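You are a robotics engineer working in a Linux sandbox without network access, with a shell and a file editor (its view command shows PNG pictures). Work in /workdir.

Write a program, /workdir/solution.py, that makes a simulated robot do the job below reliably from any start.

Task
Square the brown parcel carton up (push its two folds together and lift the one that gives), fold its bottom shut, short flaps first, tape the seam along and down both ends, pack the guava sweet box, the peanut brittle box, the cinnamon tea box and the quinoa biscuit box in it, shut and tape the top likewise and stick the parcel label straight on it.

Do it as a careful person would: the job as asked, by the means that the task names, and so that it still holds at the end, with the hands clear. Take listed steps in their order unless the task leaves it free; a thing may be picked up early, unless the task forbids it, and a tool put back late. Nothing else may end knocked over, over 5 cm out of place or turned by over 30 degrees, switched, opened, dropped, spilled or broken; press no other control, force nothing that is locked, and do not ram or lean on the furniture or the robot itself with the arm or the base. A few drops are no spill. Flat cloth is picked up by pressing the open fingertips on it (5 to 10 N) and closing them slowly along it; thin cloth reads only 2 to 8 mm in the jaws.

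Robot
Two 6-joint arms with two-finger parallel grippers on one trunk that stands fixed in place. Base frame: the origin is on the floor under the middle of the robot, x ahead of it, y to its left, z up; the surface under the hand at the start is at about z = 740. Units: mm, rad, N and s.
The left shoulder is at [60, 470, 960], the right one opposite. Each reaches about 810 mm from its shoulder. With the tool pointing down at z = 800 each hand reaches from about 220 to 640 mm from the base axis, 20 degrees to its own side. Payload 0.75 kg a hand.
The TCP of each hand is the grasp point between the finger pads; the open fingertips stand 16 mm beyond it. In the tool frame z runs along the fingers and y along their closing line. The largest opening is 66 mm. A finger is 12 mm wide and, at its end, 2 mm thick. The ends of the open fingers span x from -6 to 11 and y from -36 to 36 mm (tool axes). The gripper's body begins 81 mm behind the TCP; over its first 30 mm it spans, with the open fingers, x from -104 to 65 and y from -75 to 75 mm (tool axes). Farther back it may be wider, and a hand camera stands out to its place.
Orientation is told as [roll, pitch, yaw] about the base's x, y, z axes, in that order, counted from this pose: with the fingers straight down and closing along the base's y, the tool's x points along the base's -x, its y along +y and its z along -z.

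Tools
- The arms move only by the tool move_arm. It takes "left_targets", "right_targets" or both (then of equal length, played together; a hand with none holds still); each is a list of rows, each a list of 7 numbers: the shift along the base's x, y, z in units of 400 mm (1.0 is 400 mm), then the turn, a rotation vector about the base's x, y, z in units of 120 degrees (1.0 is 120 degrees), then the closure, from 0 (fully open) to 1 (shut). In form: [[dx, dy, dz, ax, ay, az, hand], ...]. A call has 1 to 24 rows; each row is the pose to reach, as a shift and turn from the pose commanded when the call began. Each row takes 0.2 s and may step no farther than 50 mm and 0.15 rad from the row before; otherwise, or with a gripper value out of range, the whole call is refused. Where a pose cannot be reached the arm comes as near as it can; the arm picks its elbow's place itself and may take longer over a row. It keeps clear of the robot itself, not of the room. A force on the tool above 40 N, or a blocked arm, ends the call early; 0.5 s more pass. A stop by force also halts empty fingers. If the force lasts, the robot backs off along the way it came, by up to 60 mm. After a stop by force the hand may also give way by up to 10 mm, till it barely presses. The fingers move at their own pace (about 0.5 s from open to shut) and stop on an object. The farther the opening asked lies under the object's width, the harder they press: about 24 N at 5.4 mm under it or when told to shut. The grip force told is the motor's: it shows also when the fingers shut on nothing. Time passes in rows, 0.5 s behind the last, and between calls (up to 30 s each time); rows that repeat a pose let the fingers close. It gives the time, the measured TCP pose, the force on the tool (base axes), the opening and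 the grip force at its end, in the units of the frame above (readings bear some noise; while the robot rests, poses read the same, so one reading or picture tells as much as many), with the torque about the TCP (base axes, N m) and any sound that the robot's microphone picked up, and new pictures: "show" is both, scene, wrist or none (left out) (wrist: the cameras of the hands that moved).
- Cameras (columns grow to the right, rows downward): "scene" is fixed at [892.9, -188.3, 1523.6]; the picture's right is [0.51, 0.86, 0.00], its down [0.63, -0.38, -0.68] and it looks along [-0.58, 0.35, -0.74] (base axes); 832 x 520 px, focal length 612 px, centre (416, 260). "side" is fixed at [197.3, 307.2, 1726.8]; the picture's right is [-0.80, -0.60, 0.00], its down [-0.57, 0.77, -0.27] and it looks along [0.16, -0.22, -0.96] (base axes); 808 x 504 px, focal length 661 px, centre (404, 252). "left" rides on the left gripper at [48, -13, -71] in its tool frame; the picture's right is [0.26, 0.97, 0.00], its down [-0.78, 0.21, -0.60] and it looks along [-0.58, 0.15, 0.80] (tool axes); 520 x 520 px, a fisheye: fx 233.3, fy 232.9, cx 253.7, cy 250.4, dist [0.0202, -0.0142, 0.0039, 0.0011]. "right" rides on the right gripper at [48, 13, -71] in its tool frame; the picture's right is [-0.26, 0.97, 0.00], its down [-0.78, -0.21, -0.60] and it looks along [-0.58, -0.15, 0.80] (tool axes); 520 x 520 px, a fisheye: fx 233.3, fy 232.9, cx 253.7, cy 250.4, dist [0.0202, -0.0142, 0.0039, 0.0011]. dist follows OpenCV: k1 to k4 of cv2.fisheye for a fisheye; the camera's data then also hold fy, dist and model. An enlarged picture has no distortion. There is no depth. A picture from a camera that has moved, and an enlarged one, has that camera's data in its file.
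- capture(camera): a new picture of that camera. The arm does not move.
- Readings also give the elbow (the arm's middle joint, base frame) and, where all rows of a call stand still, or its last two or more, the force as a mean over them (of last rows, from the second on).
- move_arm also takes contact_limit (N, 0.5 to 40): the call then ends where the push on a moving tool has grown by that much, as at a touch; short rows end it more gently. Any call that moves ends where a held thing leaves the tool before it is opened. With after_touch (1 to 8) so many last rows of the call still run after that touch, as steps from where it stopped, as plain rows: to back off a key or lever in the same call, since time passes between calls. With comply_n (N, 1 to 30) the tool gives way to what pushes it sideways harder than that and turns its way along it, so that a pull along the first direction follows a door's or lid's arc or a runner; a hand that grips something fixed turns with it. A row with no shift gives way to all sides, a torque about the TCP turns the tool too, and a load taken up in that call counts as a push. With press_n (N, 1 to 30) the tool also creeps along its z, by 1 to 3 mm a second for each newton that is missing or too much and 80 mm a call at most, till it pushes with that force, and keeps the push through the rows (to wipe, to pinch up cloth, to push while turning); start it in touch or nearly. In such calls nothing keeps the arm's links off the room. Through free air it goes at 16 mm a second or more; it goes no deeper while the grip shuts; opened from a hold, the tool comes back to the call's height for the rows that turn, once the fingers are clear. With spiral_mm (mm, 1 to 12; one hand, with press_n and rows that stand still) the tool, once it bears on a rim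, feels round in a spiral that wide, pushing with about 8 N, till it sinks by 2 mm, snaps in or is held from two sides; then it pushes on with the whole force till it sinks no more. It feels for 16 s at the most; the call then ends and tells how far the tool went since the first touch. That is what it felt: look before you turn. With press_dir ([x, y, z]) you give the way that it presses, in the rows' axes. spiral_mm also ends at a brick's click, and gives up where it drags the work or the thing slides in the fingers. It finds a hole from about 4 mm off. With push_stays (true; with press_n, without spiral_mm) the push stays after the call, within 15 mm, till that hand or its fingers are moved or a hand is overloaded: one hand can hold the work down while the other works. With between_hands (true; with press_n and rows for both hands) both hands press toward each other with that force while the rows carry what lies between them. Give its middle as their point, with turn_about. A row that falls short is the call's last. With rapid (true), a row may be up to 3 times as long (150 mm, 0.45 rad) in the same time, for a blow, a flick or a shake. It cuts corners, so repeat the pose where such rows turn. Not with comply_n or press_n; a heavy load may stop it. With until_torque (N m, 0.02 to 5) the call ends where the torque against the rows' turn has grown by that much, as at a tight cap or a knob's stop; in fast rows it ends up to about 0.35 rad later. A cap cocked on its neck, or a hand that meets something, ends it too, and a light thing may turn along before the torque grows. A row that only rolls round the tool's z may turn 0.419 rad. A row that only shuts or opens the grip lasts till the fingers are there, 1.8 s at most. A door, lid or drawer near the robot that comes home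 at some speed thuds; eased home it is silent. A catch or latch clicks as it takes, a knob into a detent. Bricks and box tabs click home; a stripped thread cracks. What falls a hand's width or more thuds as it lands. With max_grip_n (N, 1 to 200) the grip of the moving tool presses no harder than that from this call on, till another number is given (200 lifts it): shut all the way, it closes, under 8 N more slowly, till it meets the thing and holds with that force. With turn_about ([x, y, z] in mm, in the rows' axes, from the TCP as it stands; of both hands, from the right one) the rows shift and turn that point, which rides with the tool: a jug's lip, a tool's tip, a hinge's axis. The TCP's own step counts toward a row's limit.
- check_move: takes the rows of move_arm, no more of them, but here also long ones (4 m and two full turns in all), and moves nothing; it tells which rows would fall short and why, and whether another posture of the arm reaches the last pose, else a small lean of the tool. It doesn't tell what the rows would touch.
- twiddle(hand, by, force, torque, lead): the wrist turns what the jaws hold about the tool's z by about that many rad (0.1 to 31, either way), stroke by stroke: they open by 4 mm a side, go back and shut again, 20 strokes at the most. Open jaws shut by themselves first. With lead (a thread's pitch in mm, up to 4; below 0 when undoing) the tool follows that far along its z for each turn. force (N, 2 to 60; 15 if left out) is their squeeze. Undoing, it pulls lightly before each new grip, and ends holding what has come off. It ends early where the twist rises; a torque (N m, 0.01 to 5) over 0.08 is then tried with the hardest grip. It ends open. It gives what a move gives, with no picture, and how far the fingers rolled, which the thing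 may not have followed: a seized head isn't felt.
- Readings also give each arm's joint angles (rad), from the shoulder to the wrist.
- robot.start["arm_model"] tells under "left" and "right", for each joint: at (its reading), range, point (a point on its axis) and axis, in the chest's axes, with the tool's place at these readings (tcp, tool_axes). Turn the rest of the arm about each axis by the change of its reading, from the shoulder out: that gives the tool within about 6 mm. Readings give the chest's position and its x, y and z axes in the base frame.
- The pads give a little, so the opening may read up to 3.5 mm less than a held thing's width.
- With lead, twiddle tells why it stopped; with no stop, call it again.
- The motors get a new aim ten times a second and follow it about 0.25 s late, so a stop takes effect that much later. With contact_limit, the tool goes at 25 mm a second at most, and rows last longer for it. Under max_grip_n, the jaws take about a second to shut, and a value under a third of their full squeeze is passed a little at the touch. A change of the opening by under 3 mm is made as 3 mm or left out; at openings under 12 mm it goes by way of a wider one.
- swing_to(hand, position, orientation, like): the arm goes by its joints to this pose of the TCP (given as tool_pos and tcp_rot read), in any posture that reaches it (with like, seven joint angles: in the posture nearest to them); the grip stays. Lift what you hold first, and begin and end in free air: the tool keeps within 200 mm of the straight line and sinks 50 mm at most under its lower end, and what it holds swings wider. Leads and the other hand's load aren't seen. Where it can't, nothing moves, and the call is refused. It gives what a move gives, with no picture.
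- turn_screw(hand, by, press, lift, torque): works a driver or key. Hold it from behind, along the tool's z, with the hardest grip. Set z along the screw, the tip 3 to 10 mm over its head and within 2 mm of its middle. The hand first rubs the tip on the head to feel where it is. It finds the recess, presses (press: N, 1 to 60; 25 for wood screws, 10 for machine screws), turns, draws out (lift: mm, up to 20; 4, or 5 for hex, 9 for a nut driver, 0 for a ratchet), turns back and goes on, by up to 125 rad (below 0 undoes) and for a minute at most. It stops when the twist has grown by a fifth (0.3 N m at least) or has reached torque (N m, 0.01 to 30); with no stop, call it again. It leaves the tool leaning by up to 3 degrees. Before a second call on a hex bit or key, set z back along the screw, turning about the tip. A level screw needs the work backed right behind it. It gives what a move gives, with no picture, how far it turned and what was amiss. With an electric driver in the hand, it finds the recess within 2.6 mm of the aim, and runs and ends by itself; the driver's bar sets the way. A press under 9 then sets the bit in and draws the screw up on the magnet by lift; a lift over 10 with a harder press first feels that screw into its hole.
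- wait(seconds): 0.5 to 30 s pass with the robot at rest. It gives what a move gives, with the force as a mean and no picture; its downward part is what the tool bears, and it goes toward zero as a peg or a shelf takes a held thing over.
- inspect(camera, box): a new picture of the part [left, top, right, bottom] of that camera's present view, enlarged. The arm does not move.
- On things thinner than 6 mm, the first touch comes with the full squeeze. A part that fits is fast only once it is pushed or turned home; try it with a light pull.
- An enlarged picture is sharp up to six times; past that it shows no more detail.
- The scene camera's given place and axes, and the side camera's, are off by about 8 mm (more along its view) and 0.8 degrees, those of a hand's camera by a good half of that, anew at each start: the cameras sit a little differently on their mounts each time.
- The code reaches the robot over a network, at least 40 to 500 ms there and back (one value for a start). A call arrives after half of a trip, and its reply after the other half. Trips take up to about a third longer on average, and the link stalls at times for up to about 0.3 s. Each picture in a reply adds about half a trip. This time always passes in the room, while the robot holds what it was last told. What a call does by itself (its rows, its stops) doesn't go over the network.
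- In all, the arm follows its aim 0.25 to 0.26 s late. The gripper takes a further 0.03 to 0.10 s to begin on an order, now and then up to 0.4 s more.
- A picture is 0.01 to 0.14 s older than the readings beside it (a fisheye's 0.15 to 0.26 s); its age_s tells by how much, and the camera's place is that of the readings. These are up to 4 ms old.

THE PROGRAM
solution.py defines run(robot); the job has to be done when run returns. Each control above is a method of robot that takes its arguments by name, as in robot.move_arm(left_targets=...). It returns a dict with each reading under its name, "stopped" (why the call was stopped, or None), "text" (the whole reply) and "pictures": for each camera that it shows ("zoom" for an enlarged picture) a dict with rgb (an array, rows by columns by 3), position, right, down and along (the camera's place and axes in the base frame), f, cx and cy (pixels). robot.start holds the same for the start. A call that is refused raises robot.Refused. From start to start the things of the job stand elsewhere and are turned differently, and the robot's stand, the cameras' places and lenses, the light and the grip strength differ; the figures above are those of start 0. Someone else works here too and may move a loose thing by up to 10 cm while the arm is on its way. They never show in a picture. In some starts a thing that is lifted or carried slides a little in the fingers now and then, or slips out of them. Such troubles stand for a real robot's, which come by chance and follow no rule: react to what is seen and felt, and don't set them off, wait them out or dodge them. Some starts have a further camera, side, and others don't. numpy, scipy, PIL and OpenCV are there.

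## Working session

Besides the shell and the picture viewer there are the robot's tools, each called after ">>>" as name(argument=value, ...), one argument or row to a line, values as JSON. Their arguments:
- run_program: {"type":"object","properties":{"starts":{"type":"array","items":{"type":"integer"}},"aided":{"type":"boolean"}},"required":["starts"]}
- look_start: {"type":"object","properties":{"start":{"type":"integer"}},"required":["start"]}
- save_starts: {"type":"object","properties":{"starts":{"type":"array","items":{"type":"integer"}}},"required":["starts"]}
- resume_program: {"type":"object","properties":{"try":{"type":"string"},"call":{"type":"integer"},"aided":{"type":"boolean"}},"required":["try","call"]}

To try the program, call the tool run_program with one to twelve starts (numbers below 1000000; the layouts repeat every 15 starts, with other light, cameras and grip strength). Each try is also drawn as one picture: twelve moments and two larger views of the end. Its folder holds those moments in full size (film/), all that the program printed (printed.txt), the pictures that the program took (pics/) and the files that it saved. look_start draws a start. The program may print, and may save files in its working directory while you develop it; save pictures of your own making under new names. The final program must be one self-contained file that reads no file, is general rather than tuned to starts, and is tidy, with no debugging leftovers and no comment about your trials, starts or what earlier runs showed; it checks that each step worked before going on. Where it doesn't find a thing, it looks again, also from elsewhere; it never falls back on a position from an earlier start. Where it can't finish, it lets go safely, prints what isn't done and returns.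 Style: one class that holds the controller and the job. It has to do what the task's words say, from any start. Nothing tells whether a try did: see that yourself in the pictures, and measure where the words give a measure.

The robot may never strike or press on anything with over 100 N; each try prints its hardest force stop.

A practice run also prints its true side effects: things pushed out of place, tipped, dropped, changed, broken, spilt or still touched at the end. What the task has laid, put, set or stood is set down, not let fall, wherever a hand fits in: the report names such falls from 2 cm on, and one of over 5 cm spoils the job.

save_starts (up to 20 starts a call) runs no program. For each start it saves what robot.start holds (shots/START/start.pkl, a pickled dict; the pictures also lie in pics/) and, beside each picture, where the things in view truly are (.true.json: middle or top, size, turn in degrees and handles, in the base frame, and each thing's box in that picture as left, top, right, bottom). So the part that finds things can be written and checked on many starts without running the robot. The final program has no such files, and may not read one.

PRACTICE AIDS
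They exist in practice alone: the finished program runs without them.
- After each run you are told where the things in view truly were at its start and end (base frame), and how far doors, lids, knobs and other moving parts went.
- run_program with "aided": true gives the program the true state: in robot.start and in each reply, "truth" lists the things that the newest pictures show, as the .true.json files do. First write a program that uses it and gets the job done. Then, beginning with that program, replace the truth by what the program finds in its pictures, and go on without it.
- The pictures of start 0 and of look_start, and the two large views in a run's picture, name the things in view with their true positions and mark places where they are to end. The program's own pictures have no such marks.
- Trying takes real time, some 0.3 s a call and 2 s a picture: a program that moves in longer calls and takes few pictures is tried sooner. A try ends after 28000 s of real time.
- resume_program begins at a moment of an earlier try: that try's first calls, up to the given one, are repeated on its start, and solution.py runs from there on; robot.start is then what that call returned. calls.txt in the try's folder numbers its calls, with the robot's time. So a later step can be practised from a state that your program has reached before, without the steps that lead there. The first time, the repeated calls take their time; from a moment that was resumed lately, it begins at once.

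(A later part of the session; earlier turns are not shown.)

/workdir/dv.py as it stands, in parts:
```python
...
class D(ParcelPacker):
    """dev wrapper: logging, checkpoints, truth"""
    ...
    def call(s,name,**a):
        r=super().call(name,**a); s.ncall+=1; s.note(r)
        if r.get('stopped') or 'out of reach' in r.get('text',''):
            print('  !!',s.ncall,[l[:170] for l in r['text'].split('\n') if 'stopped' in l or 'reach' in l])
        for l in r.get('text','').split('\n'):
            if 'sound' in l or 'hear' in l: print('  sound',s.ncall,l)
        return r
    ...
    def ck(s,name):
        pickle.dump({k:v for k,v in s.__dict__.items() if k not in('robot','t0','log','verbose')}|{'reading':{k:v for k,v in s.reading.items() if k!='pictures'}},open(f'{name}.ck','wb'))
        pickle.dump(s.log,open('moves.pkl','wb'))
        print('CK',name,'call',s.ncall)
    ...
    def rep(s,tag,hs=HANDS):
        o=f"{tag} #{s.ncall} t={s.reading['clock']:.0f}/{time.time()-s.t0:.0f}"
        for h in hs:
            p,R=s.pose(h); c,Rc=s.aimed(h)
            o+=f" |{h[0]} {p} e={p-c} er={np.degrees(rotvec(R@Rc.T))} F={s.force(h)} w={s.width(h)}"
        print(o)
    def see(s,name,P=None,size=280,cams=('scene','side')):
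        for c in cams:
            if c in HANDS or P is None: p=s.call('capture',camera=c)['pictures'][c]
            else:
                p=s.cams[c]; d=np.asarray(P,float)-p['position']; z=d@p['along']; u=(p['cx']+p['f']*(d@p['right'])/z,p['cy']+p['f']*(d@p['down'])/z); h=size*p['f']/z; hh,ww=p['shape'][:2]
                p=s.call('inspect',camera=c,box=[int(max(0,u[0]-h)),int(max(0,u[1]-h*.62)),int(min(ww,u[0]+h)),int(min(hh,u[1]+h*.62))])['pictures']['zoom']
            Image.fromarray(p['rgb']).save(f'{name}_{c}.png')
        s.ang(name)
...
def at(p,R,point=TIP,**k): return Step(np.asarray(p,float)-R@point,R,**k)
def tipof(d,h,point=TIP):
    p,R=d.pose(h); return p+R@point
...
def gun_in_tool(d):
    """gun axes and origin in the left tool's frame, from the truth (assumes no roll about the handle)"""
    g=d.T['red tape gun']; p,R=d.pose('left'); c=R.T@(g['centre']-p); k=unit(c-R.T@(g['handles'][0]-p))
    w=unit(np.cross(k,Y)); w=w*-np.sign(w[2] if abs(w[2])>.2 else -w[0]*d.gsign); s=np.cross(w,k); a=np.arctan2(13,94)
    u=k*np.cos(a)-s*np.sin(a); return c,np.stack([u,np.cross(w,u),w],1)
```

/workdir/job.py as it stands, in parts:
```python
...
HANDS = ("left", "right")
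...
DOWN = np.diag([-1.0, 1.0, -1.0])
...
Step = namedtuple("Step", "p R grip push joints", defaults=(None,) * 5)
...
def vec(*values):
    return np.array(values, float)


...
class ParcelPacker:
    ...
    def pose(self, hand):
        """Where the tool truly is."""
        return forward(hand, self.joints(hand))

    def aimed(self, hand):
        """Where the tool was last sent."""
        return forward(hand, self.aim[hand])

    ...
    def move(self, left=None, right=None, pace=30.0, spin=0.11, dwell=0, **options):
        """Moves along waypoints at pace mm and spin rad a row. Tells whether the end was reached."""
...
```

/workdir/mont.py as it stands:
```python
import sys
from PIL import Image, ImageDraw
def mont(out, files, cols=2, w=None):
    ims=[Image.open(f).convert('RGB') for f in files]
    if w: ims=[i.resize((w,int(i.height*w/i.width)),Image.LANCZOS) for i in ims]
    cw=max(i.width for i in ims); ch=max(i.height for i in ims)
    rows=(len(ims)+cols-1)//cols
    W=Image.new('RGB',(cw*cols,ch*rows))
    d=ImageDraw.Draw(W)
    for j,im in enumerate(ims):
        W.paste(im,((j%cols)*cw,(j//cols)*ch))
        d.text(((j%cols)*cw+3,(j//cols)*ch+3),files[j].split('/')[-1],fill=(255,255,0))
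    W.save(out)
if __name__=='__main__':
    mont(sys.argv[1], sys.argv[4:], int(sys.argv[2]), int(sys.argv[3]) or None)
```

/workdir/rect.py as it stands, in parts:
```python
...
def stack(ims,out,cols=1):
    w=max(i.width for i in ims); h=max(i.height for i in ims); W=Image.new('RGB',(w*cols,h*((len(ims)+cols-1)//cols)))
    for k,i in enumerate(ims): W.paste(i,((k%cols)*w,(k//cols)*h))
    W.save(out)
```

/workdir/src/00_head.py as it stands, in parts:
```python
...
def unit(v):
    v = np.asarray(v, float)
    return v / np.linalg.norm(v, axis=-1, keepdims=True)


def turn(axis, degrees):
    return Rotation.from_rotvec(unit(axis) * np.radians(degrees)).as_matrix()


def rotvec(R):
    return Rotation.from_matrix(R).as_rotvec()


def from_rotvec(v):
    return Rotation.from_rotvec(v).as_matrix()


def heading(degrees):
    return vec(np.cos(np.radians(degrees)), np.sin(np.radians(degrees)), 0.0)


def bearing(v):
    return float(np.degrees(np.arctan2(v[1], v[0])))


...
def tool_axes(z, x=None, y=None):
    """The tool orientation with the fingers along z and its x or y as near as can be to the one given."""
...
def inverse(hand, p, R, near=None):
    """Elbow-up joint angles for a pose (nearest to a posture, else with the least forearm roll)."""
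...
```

View /workdir/v/a.png

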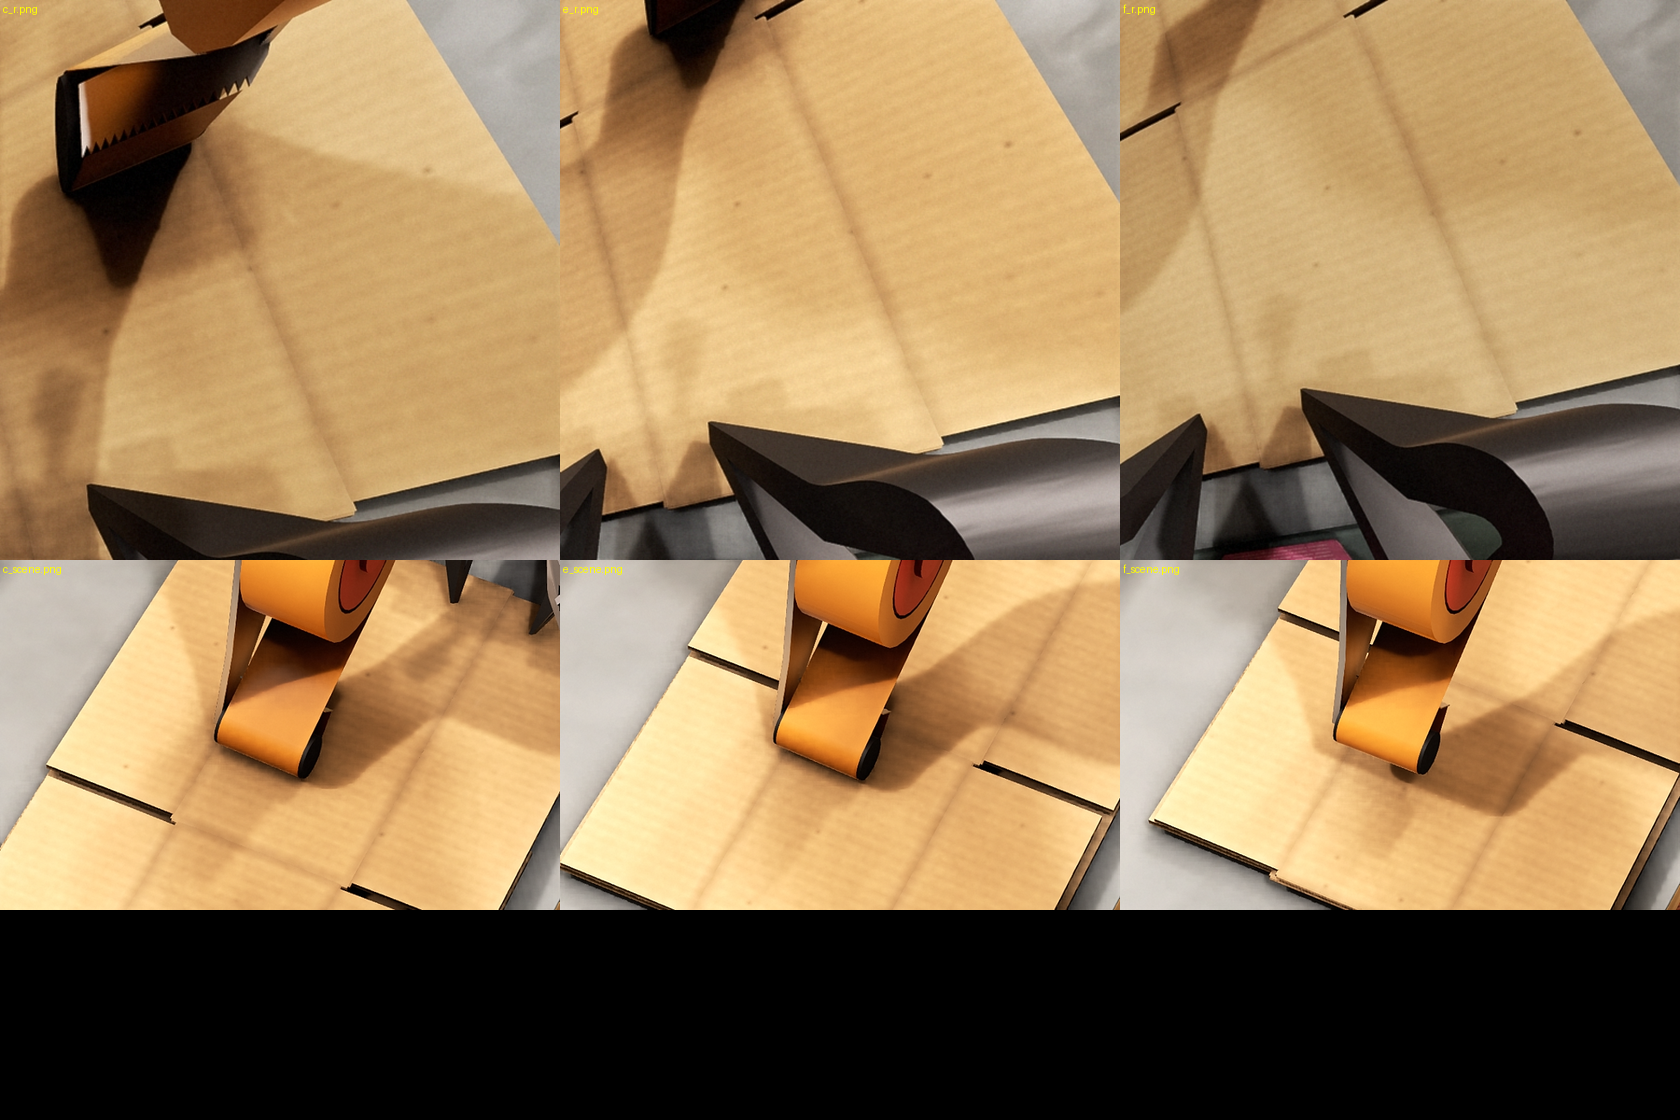

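```bash
cd /workdir; cat > solution.py <<'E'
import sys; sys.path.insert(0,'/workdir')
from dv import *
def run(robot):
    d=D(robot,ck='016_start11/end')
    c,G=gun_in_tool(d); roller=c+G@vec(135,-44.5,0); print(G*100,roller)
    def R_of(lean,m):
        u=-Z*np.cos(np.radians(lean))-m*np.sin(np.radians(lean)); w=np.cross(Z,m)
        return np.stack([u,np.cross(w,u),w],1)@G.T
    def gun(k):
        d.see(k,tipof(d,'left',roller),110,cams=['scene']); c2,G2=gun_in_tool(d); p,R=d.pose('left')
        print('   turned',np.degrees(rotvec(G.T@G2)),'roller',p+R@(c2+G2@vec(135,-44.5,0))); d.rep(k,['left'])
    for k,(p,m,lean,L) in enumerate([(vec(378,130,765),Y,45,60),(vec(378,230,765),Y,-30,60),(vec(370,329,763),X,45,60),(vec(370,329,763),X,0,60)]):
        R=R_of(lean,m)
        try:
            d.move(at(p+40*Z,R,roller,joints=True),pace=15,spin=0.07,dwell=1)
            d.move([at(p+8*Z,R,roller),at(p,R,roller,push=-3*Z)],pace=5,dwell=4); gun(f'{k}a')
            d.move(at(p+L*m,R,roller),pace=6,dwell=2); gun(f'{k}b')
            d.move(at(p+L*m+40*Z,R,roller,push=0*Z),pace=8,dwell=1); gun(f'{k}c'); d.ck(f'k{k}')
        except Trouble as e: print(e)
E
```

```text
(no output)
```

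>>> resume_program(
  try="016_start11",
  call=50,
  aided=true,
)

```text
start 11: the program ran to its end; ended at 150 s after 30 calls; force stops 0; side effects: parcel back is still touched; parcel back bottom is still touched; parcel gun is still touched; picture: runs/017_start11/film.png
truly, at the start (base frame, mm): brown parcel carton middle [372.0, 294.0, 742.0], turned -88.0 degrees; guava sweet box middle [328.0, -54.0, 768.0], turned -89.0 degrees; brown parcel carton inside top [328.0, 292.0, 818.0], turned -88.0 degrees; peanut brittle box middle [331.0, -166.0, 766.0], turned -89.0 degrees; cinnamon tea box middle [414.0, -52.0, 769.0], turned -89.0 degrees; quinoa biscuit box middle [417.0, -164.0, 767.0], turned -89.0 degrees; parcel label middle [533.0, -31.0, 815.0], turned -110.0 degrees; brown parcel carton left top flap middle [456.0, 332.0, 748.0], turned to 0.0 degrees (shut 90.0, open 0.0); brown parcel carton left wall middle [371.0, 329.0, 748.0], turned to 2.0 degrees (shut 90.0, open 0.0); brown parcel carton front top flap middle [461.0, 297.0, 742.0], turned to 0.0 degrees (shut 90.0, open 0.0); goods board middle [373.0, -109.0, 744.0], turned -89.0 degrees; brown parcel carton left bottom flap middle [286.0, 326.0, 748.0], turned to 0.0 degrees (shut 90.0, open 0.0); brown parcel carton back bottom flap middle [289.0, 141.0, 751.0], turned to 0.0 degrees (shut 90.0, open 0.0); brown parcel carton front bottom flap middle [283.0, 291.0, 742.0], turned to 0.0 degrees (shut 90.0, open 0.0); brown parcel carton back wall middle [378.0, 144.0, 751.0], turned to 178.0 degrees (shut 90.0, open 0.0); brown parcel carton back top flap middle [466.0, 147.0, 751.0], turned to 0.0 degrees (shut 90.0, open 0.0)
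truly, at the end (base frame, mm): brown parcel carton middle [373.0, 295.0, 746.0], turned -88.0 degrees; guava sweet box middle [330.0, -41.0, 768.0], turned -89.0 degrees; brown parcel carton inside top [329.0, 291.0, 822.0], turned -88.0 degrees; peanut brittle box middle [331.0, -166.0, 766.0], turned -89.0 degrees; cinnamon tea box middle [414.0, -51.0, 769.0], turned -89.0 degrees; quinoa biscuit box middle [417.0, -163.0, 767.0], turned -89.0 degrees; parcel label middle [533.0, -31.0, 815.0], turned -110.0 degrees; red tape gun middle [385.0, 333.0, 932.0], turned -13.0 degrees; brown parcel carton back bottom flap middle [289.0, 142.0, 749.0], turned to 0.4 degrees (shut 90.0, open 0.0); brown parcel carton back wall middle [378.0, 145.0, 749.0], turned to 178.0 degrees (shut 90.0, open 0.0); brown parcel carton right top flap middle [464.0, 113.0, 742.0], turned to 0.0 degrees (shut 90.0, open 0.0); goods board middle [373.0, -109.0, 744.0], turned -89.0 degrees; brown parcel carton back top flap middle [467.0, 148.0, 749.0], turned to 0.0 degrees (shut 90.0, open 0.0); brown parcel carton left wall middle [372.0, 330.0, 753.0], turned to 2.0 degrees (shut 90.0, open 0.0); label feeder middle [557.0, -40.0, 777.0], turned -110.0 degrees; brown parcel carton left top flap middle [457.0, 333.0, 753.0], turned to 0.5 degrees (shut 90.0, open 0.0)
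truly, parts that move: brown parcel carton left top flap turns from 90 (shut) to 0 (open) degrees: 0 at the start, 0 to 0.5 on the way, 0.5 at the end; brown parcel carton left wall turns from 90 (shut) to 0 (open) degrees: 2 at the start, 2 to 2 on the way, 2 at the end; brown parcel carton front top flap turns from 90 (shut) to 0 (open) degrees: 0 at the start, 0 to 0 on the way, -0 at the end; brown parcel carton left bottom flap turns from 90 (shut) to 0 (open) degrees: 0 at the start, 0 to 0 on the way, 0 at the end; brown parcel carton back bottom flap turns from 90 (shut) to 0 (open) degrees: 0 at the start, 0 to 0.5 on the way, 0.4 at the end; brown parcel carton front bottom flap turns from 90 (shut) to 0 (open) degrees: 0 at the start, 0 to 0 on the way, 0 at the end; brown parcel carton back wall turns from 90 (shut) to 0 (open) degrees: 178 at the start, 178 to 178 on the way, 178 at the end; brown parcel carton back top flap turns from 90 (shut) to 0 (open) degrees: 0 at the start, 0 to 0 on the way, 0 at the end

0c: wall 2/2 bottom L0,R0,F0,B0 top L0,R0,F-0,B0 c [373.0, 294.0, 746.0] -88.0 2 in [328.0, 290.0, 822.0] -88.0
   turned [0.  1.6 2.6] roller [380.5 189.6 800.4]
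0c #57 t=95/26 |l [381.7 312.1 962.1] e=[-1.3  1.7 -5.7] er=[ 1.5 -0.2 -0.5] F=[ 1.1  0.5 -7.3] w=21.6
CK k0 call 57
1a: wall 2/2 bottom L0,R0,F0,B0 top L0,R0,F-0,B0 c [373.0, 295.0, 746.0] -88.0 2 in [328.0, 290.0, 822.0] -88.0
   turned [ 0.   1.2 -0.2] roller [379.5 235.3 763.1]
1a #61 t=107/49 |l [380.8 103.3 918.5] e=[-2.2 -0.5 -5. ] er=[ 1.8  1.3 -1.4] F=[ 0.3 -1.2  3.4] w=22.1
1b: wall 2/2 bottom L0,R0,F0,B0 top L0,R0,F-0,B0 c [373.0, 295.0, 746.0] -88.0 2 in [328.0, 290.0, 822.0] -88.0
   turned [-0.   1.5 -1.5] roller [378.2 296.1 764.2]
1b #63 t=111/57 |l [379.9 163.3 918.2] e=[-3.1 -0.6 -5.2] er=[ 1.1  1.5 -1.1] F=[ 2.2 -6.9 -2.2] w=22.4
1c: wall 2/2 bottom L0,R0,F0,B0 top L0,R0,F-0,B0 c [373.0, 295.0, 746.0] -88.0 2 in [328.0, 290.0, 822.0] -88.0
   turned [0.  1.6 1.8] roller [377.3 286.  794.1]
1c #65 t=113/63 |l [381.  164.4 957.4] e=[-1.9  0.6 -6.1] er=[0.1 0.8 0.7] F=[ 0.3 -1.3 -7. ] w=21.6
CK k1 call 65
2a: wall 2/2 bottom L0,R0,F0,B0 top L0,R0,F-0,B0 c [373.0, 295.0, 745.0] -88.0 2 in [328.0, 291.0, 822.0] -88.0
   turned [0.1 1.6 6.4] roller [347.  326.8 779.6]
2a #70 t=129/92 |l [489.8 324.8 924.1] e=[-0.6  0.8 -1.8] er=[1.6 2.7 1.9] F=[2.8 0.5 6.9] w=22.1
2b: wall 2/2 bottom L0,R0,F0,B0 top L0,R0,F-0,B0 c [373.0, 295.0, 746.0] -88.0 2 in [328.0, 290.0, 822.0] -88.0
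   turned [0.2 2.4 8.6] roller [400.8 326.2 779.8]
2b #72 t=133/98 |l [548.4 324.7 919.7] e=[-2.   0.7 -6.2] er=[1.9 2.6 1.1] F=[-11.4   1.    4.1] w=22.7
the left hand cannot reach [550. 324. 966.]
3a: wall 2/2 bottom L0,R-0,F0,B0 top L0,R0,F-0,B0 c [373.0, 295.0, 744.0] -88.0 1 in [328.0, 292.0, 821.0] -88.0
   turned [-0.   0.6 -0.9] roller [383.6 327.2 768.6]
3a #76 t=143/116 |l [342.9 323.  968.3] e=[ 2.8 -1.1  5. ] er=[-0.1 -2.1 -1.2] F=[ 0.4  1.8 12.8] w=22.4
3b: wall 2/2 bottom L0,R-0,F0,B0 top L0,R0,F-0,B0 c [373.0, 295.0, 744.0] -88.0 1 in [329.0, 293.0, 820.0] -88.0
   turned [-0.   1.4 -2.4] roller [445.3 325.2 767.7]
3b #78 t=147/122 |l [401.3 323.4 966. ] e=[ 1.3 -0.6  2.7] er=[ 0.  -1.9 -1.8] F=[-5.4 -0.3  7.5] w=22.7
3c: wall 2/2 bottom L0,R0,F0,B0 top L0,R0,F-0,B0 c [373.0, 295.0, 746.0] -88.0 2 in [329.0, 291.0, 822.0] -88.0
   turned [ 0.   1.4 -0.2] roller [429.5 330.9 797. ]
3c #80 t=150/128 |l [398.7 325.9 998.8] e=[-1.3  1.8 -4.5] er=[ 0.7  0.2 -0.6] F=[ 0.4 -1.3 -8. ] w=22.1
CK k3 call 80
```

```bash
cd /workdir; R=runs/017_start11; head -12 $R/printed.txt | cut -c1-200; python3 mont.py v/a.png 3 560 $R/0a_scene.png $R/0b_scene.png $R/0c_scene.png $R/1a_scene.png $R/1b_scene.png $R/1c_scene.png $R/2a_scene.png $R/2b_scene.png $R/3a_scene.png $R/3b_scene.png $R/3c_scene.png
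```

```text
[[  65.    -0.5   76. ]
 [  -0.8 -100.    -0. ]
 [  76.    -0.6  -65. ]] [134.2  28.4 149.1]
0a: wall 2/2 bottom L0,R0,F0,B0 top L0,R0,F-0,B0 c [373.0, 294.0, 746.0] -88.0 2 in [328.0, 290.0, 822.0] -88.0
   turned [0.  0.4 3. ] roller [380.8 121.  773.6]
0a #53 t=89/13 |l [384.  252.1 926.8] e=[ 1.1  1.7 -1.1] er=[-1.6  1.   1.7] F=[ 0.7 -0.1  5.4] w=21.8
0b: wall 2/2 bottom L0,R0,F0,B0 top L0,R0,F-0,B0 c [373.0, 294.0, 746.0] -88.0 2 in [328.0, 290.0, 822.0] -88.0
   turned [0.1 1.2 4.3] roller [378.9 175.3 775.7]
0b #55 t=93/20 |l [382.  308.9 927.7] e=[-0.9 -1.5 -0.2] er=[-1.2  0.8  0.5] F=[ 3.3 -2.1  0.7] w=21.8
0c: wall 2/2 bottom L0,R0,F0,B0 top L0,R0,F-0,B0 c [373.0, 294.0, 746.0] -88.0 2 in [328.0, 290.0, 822.0] -88.0
   turned [0.  1.6 2.6] roller [380.5 189.6 800.4]
0c #57 t=95/26 |l [381.7 312.1 962.1] e=[-1.3  1.7 -5.7] er=[ 1.5 -0.2 -0.5] F=[ 1.1  0.5 -7.3] w=21.6
```

View /workdir/v/a.png

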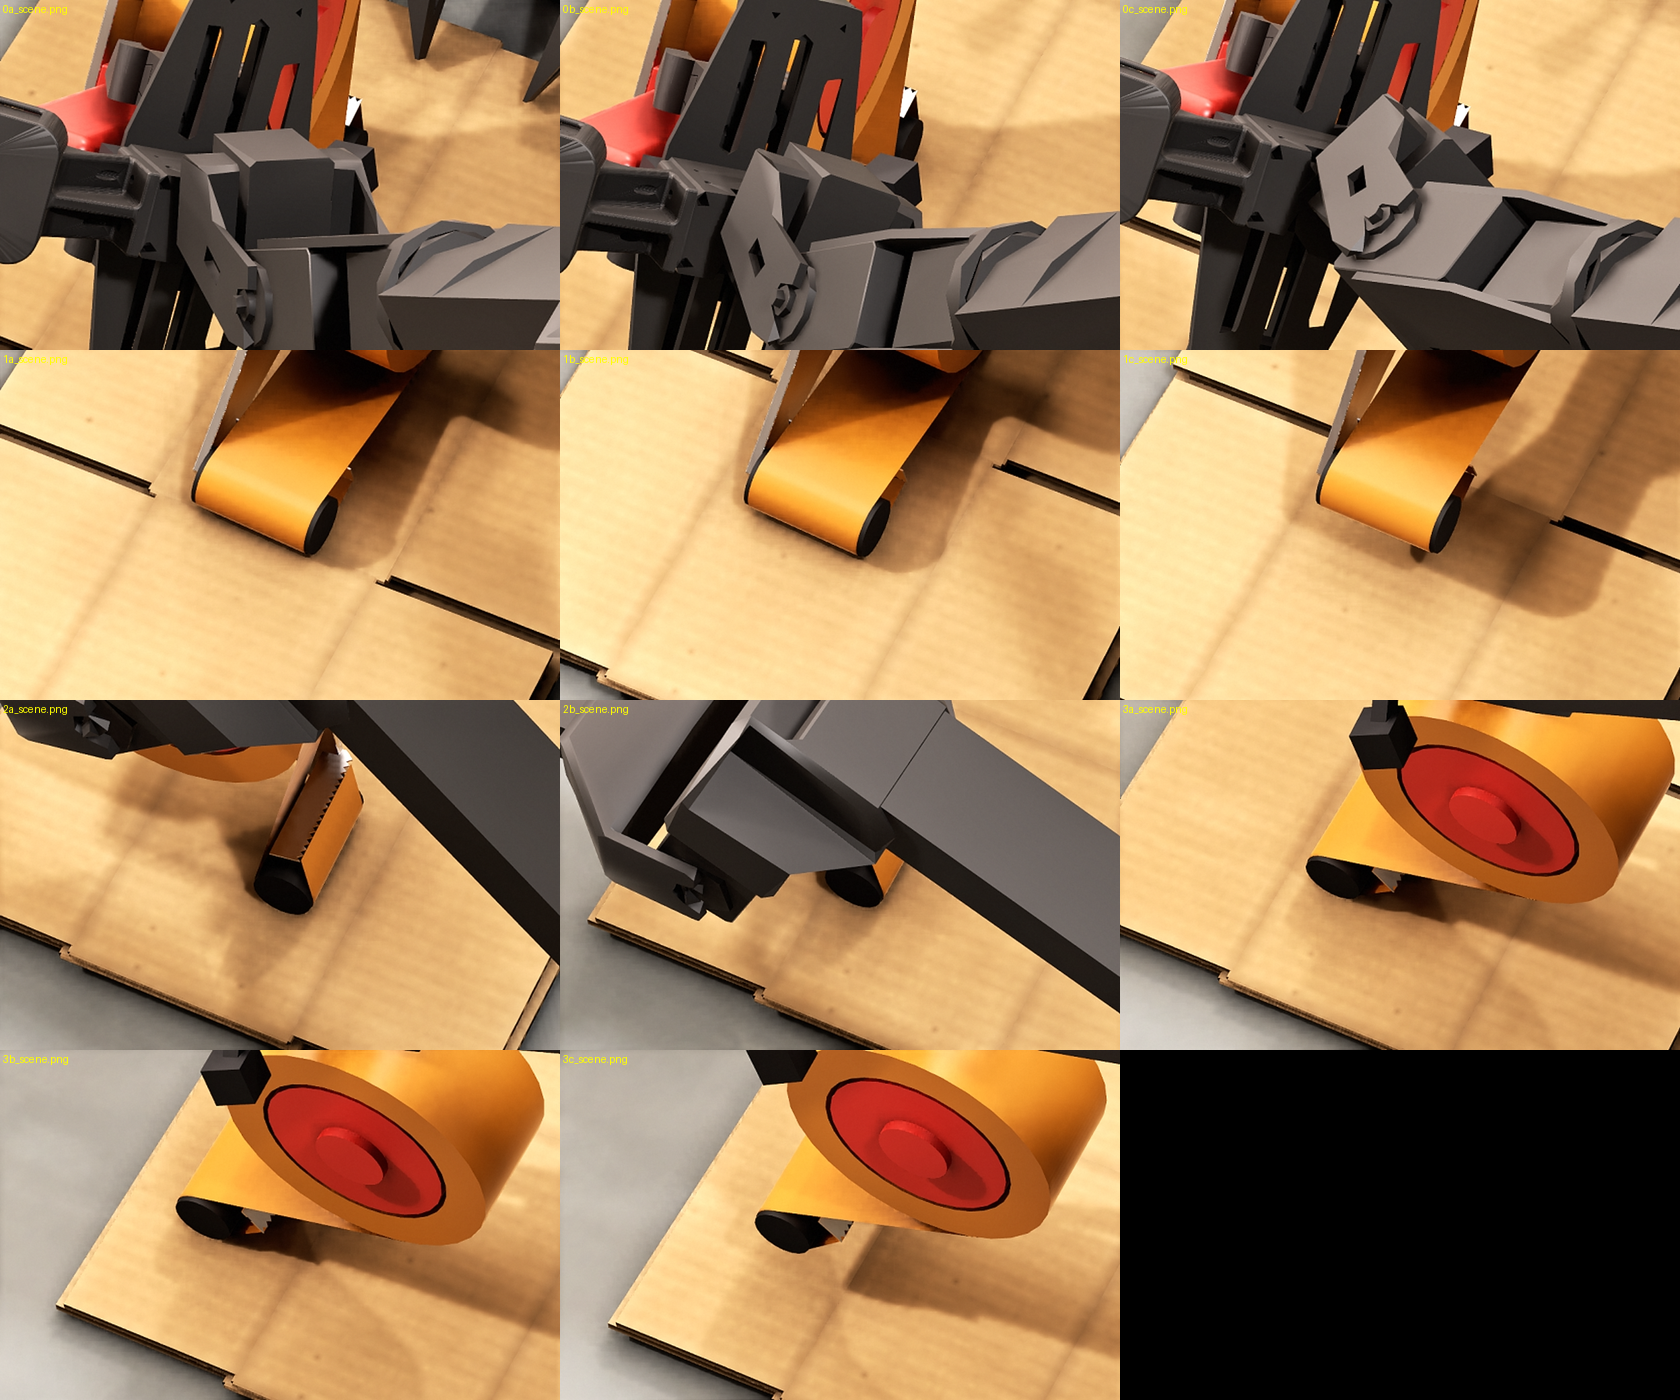

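```bash
cd /workdir
cat > solution.py <<'E'
import sys; sys.path.insert(0,'/workdir')
from dv import *
def run(robot):
    d=D(robot,ck='014_start11/t90')
    c=vec(*d.T['c']['centre']); e=heading(d.T['c']['yaw']); n=np.cross(Z,e)   # e: from A to C
    A=c-110*e; B=c+110*e; A[2]=743; B[2]=744
    RL=d.aimed('left')[1]; RR=d.aimed('right')[1]; C=tipof(d,'right'); A0=tipof(d,'left')
    def show(k):
        d.rep(k); print('   tips',tipof(d,'left')-B,tipof(d,'right')-B); d.see(k,c+80*Z,250,cams=['scene'])
    def go(th,F):
        a=np.radians(th-90); P=B+turn(n,th-90)@(A0-B); u=unit(C-P)
        return d.move(at(P,RL,push=F*u),at(C,RR,push=-F*u),dwell=1,pace=8)
    for th in (90,100,110,120,130,140):
        go(th,6)
        if th in(100,120,140): show(f'o{th}')
    for th,F in ((130,5),(120,4),(110,3),(100,3),(90,2)): go(th,F)
    show('back')
    d.move(at(A0-20*e,RL,push=0*e),at(C+30*e,RR,push=0*e),pace=6,dwell=2); show('rel')
    d.ck('end')
E
```

```text
(no output)
```

>>> resume_program(
  try="014_start11",
  call=51,
  aided=true,
)

```text
start 11: the program ran to its end; ended at 78 s after 17 calls; force stops 0; side effects: none; picture: runs/018_start11/film.png
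truly, at the start (base frame, mm): brown parcel carton middle [372.0, 294.0, 742.0], turned -88.0 degrees; guava sweet box middle [328.0, -54.0, 768.0], turned -89.0 degrees; brown parcel carton inside top [328.0, 292.0, 818.0], turned -88.0 degrees; peanut brittle box middle [331.0, -166.0, 766.0], turned -89.0 degrees; cinnamon tea box middle [414.0, -52.0, 769.0], turned -89.0 degrees; quinoa biscuit box middle [417.0, -164.0, 767.0], turned -89.0 degrees; parcel label middle [533.0, -31.0, 815.0], turned -110.0 degrees; brown parcel carton left top flap middle [456.0, 332.0, 748.0], turned to 0.0 degrees (shut 90.0, open 0.0); brown parcel carton left wall middle [371.0, 329.0, 748.0], turned to 2.0 degrees (shut 90.0, open 0.0); brown parcel carton front top flap middle [461.0, 297.0, 742.0], turned to 0.0 degrees (shut 90.0, open 0.0); goods board middle [373.0, -109.0, 744.0], turned -89.0 degrees; brown parcel carton left bottom flap middle [286.0, 326.0, 748.0], turned to 0.0 degrees (shut 90.0, open 0.0); brown parcel carton back bottom flap middle [289.0, 141.0, 751.0], turned to 0.0 degrees (shut 90.0, open 0.0); brown parcel carton front bottom flap middle [283.0, 291.0, 742.0], turned to 0.0 degrees (shut 90.0, open 0.0); brown parcel carton back wall middle [378.0, 144.0, 751.0], turned to 178.0 degrees (shut 90.0, open 0.0); brown parcel carton back top flap middle [466.0, 147.0, 751.0], turned to 0.0 degrees (shut 90.0, open 0.0)
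truly, at the end (base frame, mm): brown parcel carton middle [379.0, 296.0, 742.0], turned -86.0 degrees; guava sweet box middle [328.0, -54.0, 768.0], turned -89.0 degrees; brown parcel carton inside top [335.0, 293.0, 818.0], turned -86.0 degrees; peanut brittle box middle [331.0, -166.0, 766.0], turned -89.0 degrees; cinnamon tea box middle [414.0, -52.0, 769.0], turned -89.0 degrees; quinoa biscuit box middle [417.0, -164.0, 767.0], turned -89.0 degrees; parcel label middle [533.0, -31.0, 815.0], turned -110.0 degrees; brown parcel carton left wall middle [372.0, 400.0, 819.0], turned to 84.2 degrees (shut 90.0, open 0.0); brown parcel carton right wall middle [388.0, 177.0, 818.0], turned to 84.2 degrees (shut 90.0, open 0.0); brown parcel carton left top flap middle [456.0, 407.0, 819.0], turned to 0.0 degrees (shut 90.0, open 0.0); brown parcel carton left bottom flap middle [287.0, 394.0, 819.0], turned to 0.0 degrees (shut 90.0, open 0.0); brown parcel carton right top flap middle [472.0, 183.0, 818.0], turned to -0.0 degrees (shut 90.0, open 0.0); brown parcel carton right bottom flap middle [303.0, 171.0, 818.0], turned to -0.0 degrees (shut 90.0, open 0.0); brown parcel carton back wall middle [380.0, 281.0, 895.0], turned to 95.8 degrees (shut 90.0, open 0.0); brown parcel carton front top flap middle [468.0, 303.0, 742.0], turned to 0.0 degrees (shut 90.0, open 0.0); brown parcel carton front bottom flap middle [290.0, 290.0, 742.0], turned to 0.0 degrees (shut 90.0, open 0.0)
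truly, parts that move: brown parcel carton left top flap turns from 90 (shut) to 0 (open) degrees: 0 at the start, 0 to 0 on the way, 0 at the end; brown parcel carton left wall turns from 90 (shut) to 0 (open) degrees: 2 at the start, 2 to 135 on the way, 84.2 at the end; brown parcel carton front top flap turns from 90 (shut) to 0 (open) degrees: 0 at the start, 0 to 0 on the way, 0 at the end; brown parcel carton left bottom flap turns from 90 (shut) to 0 (open) degrees: 0 at the start, 0 to 0 on the way, 0 at the end; brown parcel carton back bottom flap turns from 90 (shut) to 0 (open) degrees: 0 at the start, 0 to 0 on the way, 0 at the end; brown parcel carton front bottom flap turns from 90 (shut) to 0 (open) degrees: 0 at the start, 0 to 0 on the way, 0 at the end; brown parcel carton back wall turns from 90 (shut) to 0 (open) degrees: 178 at the start, 45 to 178 on the way, 95.8 at the end; brown parcel carton back top flap turns from 90 (shut) to 0 (open) degrees: 0 at the start, 0 to 0 on the way, 0 at the end
o100 #53 t=55/5 |l [375.  413.  793.5] e=[ 1.4 -3.4  1.4] er=[-0.3  0.1 -0.2] F=[ 2.4  3.6 -4.7] w=0.0 |r [386.5 170.8 900.9] e=[-1.6  2.1 -0. ] er=[ 0.1 -0.1  0.2] F=[-0.8 -4.8  5.6] w=0.0
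   tips [-12.3 214.3  38.3] [ -2.   -2.1 150.4]
o100: wall 101/101 bottom L0,R-0,F0,B0 top L0,R-0,F0,B0 c [378.0, 293.0, 762.0] -86.0 11 in [334.0, 275.0, 838.0] -86.0
o120 #56 t=60/13 |l [373.4 385.5 865.9] e=[-2.  -5.3  1.4] er=[-0.6  0.4 -0.5] F=[ 0.8  1.5 -4.8] w=0.0 |r [380.2 174.2 900.3] e=[-7.9  5.5 -0.7] er=[0.3 0.  1.1] F=[-0.4 -2.5  3.2] w=0.0
   tips [-14.1 186.7 110.7] [ -8.5   1.3 149.8]
o120: wall 123/123 bottom L0,R-0,F0,B0 top L0,R-0,F0,B0 c [377.0, 279.0, 798.0] -85.0 31 in [336.0, 236.0, 864.0] -85.0
o140 #59 t=64/20 |l [382.  348.2 924.1] e=[3.2 6.3 0.4] er=[0.2 0.1 1.1] F=[-1.2  8.3 -3. ] w=0.0 |r [394.9 166.  898.5] e=[ 6.8 -2.7 -2.5] er=[ 0.1 -0.3 -0.1] F=[ 0.7 -7.   2.2] w=0.0
   tips [ -5.1 149.5 168.8] [  6.5  -6.8 147.9]
o140: wall 135/135 bottom L0,R-0,F0,B0 top L0,R-0,F0,B0 c [385.0, 268.0, 826.0] -85.0 51 in [345.0, 205.0, 875.0] -85.0
back #65 t=75/35 |l [375.2 419.8 753.8] e=[1.8 0.2 0.1] er=[ 0.2 -0.2  0. ] F=[-5.6 -0.7  6.9] w=0.0 |r [379.5 174.4 900.8] e=[-8.6  5.7 -0.1] er=[0.4 0.3 1. ] F=[-0.4  0.6  4.4] w=0.0
   tips [-12.1 221.1  -1.6] [ -9.2   1.6 150.4]
back: wall 92/92 bottom L0,R-0,F0,B0 top L0,R-0,F0,B0 c [379.0, 296.0, 742.0] -86.0 0 in [335.0, 293.0, 818.0] -86.0
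rel #67 t=77/38 |l [373.1 434.3 753.7] e=[ 1.1 -5.2  0. ] er=[-0.4 -0.  -1.1] F=[-3.4 -4.2  5.1] w=0.0 |r [388.3 138.7 893.8] e=[-1.9 -0.  -7.1] er=[-0.4  0.3  0.3] F=[ 6.1  7.2 -3.8] w=0.0
   tips [-14.4 235.6  -1.5] [ -0.3 -34.2 143.2]
rel: wall 84/84 bottom L0,R-0,F0,B0 top L0,R-0,F0,B0 c [379.0, 296.0, 742.0] -86.0 0 in [335.0, 293.0, 818.0] -86.0
CK end call 68
```

```bash
cd /workdir
cat >> dv.py <<'E'
def truth_frame(d,cams=('scene','side')):
    """carton frame from fresh truth: O, axes [a (left->right wall), b (front->back), h (bottom->top)], wall angle"""
    old=d.T; d.T={}
    for c in cams:
        if c in d.cams or c in HANDS: d.call('capture',camera=c)
    T=d.T; d.T={**old,**T}
    th=next((T[k]['now'] if 'back' not in k else 180-T[k]['now'] for k in('c left wall','c right wall','c back wall') if k in T),90); t=np.radians(th)
    s=vec(np.cos(t),np.sin(t),0); o=vec(-np.sin(t),np.cos(t),0)
    mid={'front':-75*s-2*Y,'back':75*s+2*Y,'left':-110*X+2*o,'right':110*X-2*o}; m=[];w=[]
    for k,p in mid.items():
        n='c' if k=='front' else f'c {k} wall'
        if n in T: m.append(p); w.append(T[n]['centre'])
        for e,sg in(('top',1),('bottom',-1)):
            n=f'c {k} {e} flap'
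            if n in T: m.append(p+sg*Z*(50.5 if k in('front','back') else 47)); w.append(T[n]['pivot'])
    m=np.array(m); w=np.array(w,float); r,res=Rotation.align_vectors(w-w.mean(0),m-m.mean(0)); R=r.as_matrix()
    O=w.mean(0)-R@m.mean(0); print('   frame',O,'a %.1f'%bearing(R[:,0]),'h',R[:,2]*100,'wall',th,'n',len(m),'res %.1f'%res)
    return O,R,th
E
cat > solution.py <<'E'
import sys; sys.path.insert(0,'/workdir')
from dv import *
def show(d,k,P):
    d.rep(k); d.see(k,P,230,cams=['scene'])
def run(robot):
    d=D(robot,ck='018_start11/end')
    d.move(Step(d.aimed('left')[0]+vec(0,30,120)),Step(d.aimed('right')[0]+vec(-40,-100,60)))
    O,F,th=truth_frame(d); a,b,h=F.T
    P=O+(75*np.sin(np.radians(th))+2)*b+75*np.cos(np.radians(th))*a-(126.5-45)*h
    z=turn(Z,20)@h
    R=min((tool_axes(z,y=s*b) for s in(1,-1)),key=lambda R:abs(inverse('left',P,R)[5]))
    print(inverse('left',P-16*z,R))
    d.move(at(P-70*z+110*Z,R,grip=0.4,joints=True),Step(vec(300,-150,1000),DOWN,joints=True))
    d.move([at(P-70*z,R),at(P,R)],pace=15,dwell=2); d.move(Step(grip=1),dwell=4); show(d,'pinch',O)
    p0,R0=d.aimed('left')
    def carry(O2,F2):
        M=F2@F.T; return Step(O2+M@(p0-O),M@R0)
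    G=np.stack([-Y,X,Z*-1],1); G[:,1]=np.cross(G[:,2],G[:,0]); goal=vec(430,250,866.5)
    w=rotvec(G@F.T)
    d.move([carry(O+25*Z,F)]+[carry(O*(1-f)+goal*f+Z*(25+75*np.sin(np.pi*f)**.7),from_rotvec(w*f)@F) for f in(.15,.3,.5,.7,.85,1)],pace=20,dwell=3)
    show(d,'hang',goal); truth_frame(d)
    d.move(carry(goal-2*Z,G),pace=5,dwell=3); show(d,'set',goal)
    d.move(Step(grip=0.6),dwell=3); d.move(Step(d.aimed('left')[0]-70*d.aimed('left')[1][:,2])); 
    O,F,th=truth_frame(d); show(d,'free',goal); d.ck('stand')
    a=unit(F[:,0]*vec(1,1,0)); a=-a; b=np.cross(a,Z)   # a: to the left, b: away from the robot
    for s in (1,-1):
        H=O*vec(1,1,0)+s*112*a+913.5*Z; inw=-s*a
        R=tool_axes(-Z,x=-b)
        def pt(phi,r,off=4): return H+(r*np.cos(np.radians(phi))+off*np.sin(np.radians(phi)))*Z+(r*np.sin(np.radians(phi))-off*np.cos(np.radians(phi)))*inw+10*b
        d.move([at(pt(0,110,25),R,grip=1),at(pt(0,68,14),R)],pace=25,dwell=1)
        d.move([at(pt(p,r),R) for p,r in((5,64),(20,58),(35,54),(50,50),(70,47),(90,45))],pace=6,dwell=1); show(d,f'f{s}_90',goal)
        d.move([at(pt(p,r,2),R) for p,r in((105,45),(120,45),(135,45),(142,45))],pace=6,dwell=2); show(d,f'f{s}_135',goal)
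        d.move([at(pt(90,45),R),at(pt(90,45)+90*Z,R)],pace=15,dwell=1); O,F,th=truth_frame(d); show(d,f'f{s}_free',goal)
        a=-unit(F[:,0]*vec(1,1,0)); b=np.cross(a,Z)
    d.ck('short')
E
```

```text
(no output)
```

>>> resume_program(
  try="018_start11",
  call=68,
  aided=true,
)

```text
start 11: the program crashed; ended at 80 s after 3 calls; force stops 0; side effects: none; picture: runs/019_start11/film.png
truly, at the start (base frame, mm): brown parcel carton middle [372.0, 294.0, 742.0], turned -88.0 degrees; guava sweet box middle [328.0, -54.0, 768.0], turned -89.0 degrees; brown parcel carton inside top [328.0, 292.0, 818.0], turned -88.0 degrees; peanut brittle box middle [331.0, -166.0, 766.0], turned -89.0 degrees; cinnamon tea box middle [414.0, -52.0, 769.0], turned -89.0 degrees; quinoa biscuit box middle [417.0, -164.0, 767.0], turned -89.0 degrees; parcel label middle [533.0, -31.0, 815.0], turned -110.0 degrees; brown parcel carton left top flap middle [456.0, 332.0, 748.0], turned to 0.0 degrees (shut 90.0, open 0.0); brown parcel carton left wall middle [371.0, 329.0, 748.0], turned to 2.0 degrees (shut 90.0, open 0.0); brown parcel carton front top flap middle [461.0, 297.0, 742.0], turned to 0.0 degrees (shut 90.0, open 0.0); goods board middle [373.0, -109.0, 744.0], turned -89.0 degrees; brown parcel carton left bottom flap middle [286.0, 326.0, 748.0], turned to 0.0 degrees (shut 90.0, open 0.0); brown parcel carton back bottom flap middle [289.0, 141.0, 751.0], turned to 0.0 degrees (shut 90.0, open 0.0); brown parcel carton front bottom flap middle [283.0, 291.0, 742.0], turned to 0.0 degrees (shut 90.0, open 0.0); brown parcel carton back wall middle [378.0, 144.0, 751.0], turned to 178.0 degrees (shut 90.0, open 0.0); brown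 parcel carton back top flap middle [466.0, 147.0, 751.0], turned to 0.0 degrees (shut 90.0, open 0.0)
truly, at the end (base frame, mm): brown parcel carton middle [379.0, 296.0, 742.0], turned -86.0 degrees; guava sweet box middle [328.0, -54.0, 768.0], turned -89.0 degrees; brown parcel carton inside top [335.0, 293.0, 818.0], turned -86.0 degrees; peanut brittle box middle [331.0, -166.0, 766.0], turned -89.0 degrees; cinnamon tea box middle [414.0, -52.0, 769.0], turned -89.0 degrees; quinoa biscuit box middle [417.0, -164.0, 767.0], turned -89.0 degrees; parcel label middle [533.0, -31.0, 815.0], turned -110.0 degrees; brown parcel carton left wall middle [372.0, 400.0, 819.0], turned to 84.2 degrees (shut 90.0, open 0.0); brown parcel carton left top flap middle [456.0, 407.0, 819.0], turned to 0.0 degrees (shut 90.0, open 0.0); brown parcel carton left bottom flap middle [287.0, 394.0, 819.0], turned to 0.0 degrees (shut 90.0, open 0.0); brown parcel carton back wall middle [380.0, 281.0, 895.0], turned to 95.8 degrees (shut 90.0, open 0.0); red tape gun middle [458.0, 601.0, 769.0], turned -14.0 degrees; brown parcel carton right wall middle [388.0, 177.0, 818.0], turned to 84.2 degrees (shut 90.0, open 0.0); brown parcel carton right bottom flap middle [303.0, 171.0, 818.0], turned to -0.0 degrees (shut 90.0, open 0.0); brown parcel carton back top flap middle [469.0, 288.0, 895.0], turned to 0.0 degrees (shut 90.0, open 0.0); brown parcel carton back bottom flap middle [292.0, 275.0, 895.0], turned to 0.0 degrees (shut 90.0, open 0.0)
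truly, parts that move: brown parcel carton left top flap turns from 90 (shut) to 0 (open) degrees: 0 at the start, 0 to 0 on the way, 0 at the end; brown parcel carton left wall turns from 90 (shut) to 0 (open) degrees: 2 at the start, 2 to 135 on the way, 84.2 at the end; brown parcel carton front top flap turns from 90 (shut) to 0 (open) degrees: 0 at the start, 0 to 0 on the way, 0 at the end; brown parcel carton left bottom flap turns from 90 (shut) to 0 (open) degrees: 0 at the start, 0 to 0 on the way, 0 at the end; brown parcel carton back bottom flap turns from 90 (shut) to 0 (open) degrees: 0 at the start, 0 to 0 on the way, 0 at the end; brown parcel carton front bottom flap turns from 90 (shut) to 0 (open) degrees: 0 at the start, 0 to 0 on the way, 0 at the end; brown parcel carton back wall turns from 90 (shut) to 0 (open) degrees: 178 at the start, 45 to 178 on the way, 95.8 at the end; brown parcel carton back top flap turns from 90 (shut) to 0 (open) degrees: 0 at the start, 0 to 0 on the way, 0 at the end
   frame [362.8 289.6 820.6] a -99.5 h [-95.5  16.7  24.5] wall 84.2 n 9 res 206.4
Traceback (most recent call last):
  File "solution.py", line 11, in run
    R=min((tool_axes(z,y=s*b) for s in(1,-1)),key=lambda R:abs(inverse('left',P,R)[5]))
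  File "solution.py", line 11, in <lambda>
    R=min((tool_axes(z,y=s*b) for s in(1,-1)),key=lambda R:abs(inverse('left',P,R)[5]))
                                                               ~~~~~~~~~~~~~~~~~~~^^^
TypeError: 'NoneType' object is not subscriptable
```

```bash
cd /workdir; python3 - <<'E'
s=open('dv.py').read()
s=s.replace("s=vec(np.cos(t),np.sin(t),0); o=vec(-np.sin(t),np.cos(t),0)","s=vec(-np.cos(t),np.sin(t),0); o=vec(np.sin(t),np.cos(t),0)").replace("'left':-110*X+2*o,'right':110*X-2*o","'left':110*X+2*o,'right':-110*X-2*o").replace("a (left->right wall)","a (right->left wall)")
open('dv.py','w').write(s)
s=open('solution.py').read()
s=s.replace("+75*np.cos(np.radians(th))*a","-75*np.cos(np.radians(th))*a").replace("G=np.stack([-Y,X,Z*-1],1)","G=np.stack([Y,X,Z*-1],1)").replace("a=unit(F[:,0]*vec(1,1,0)); a=-a;","a=unit(F[:,0]*vec(1,1,0));").replace("a=-unit(F[:,0]","a=unit(F[:,0]")
open('solution.py','w').write(s)
E
```

```text
(no output)
```

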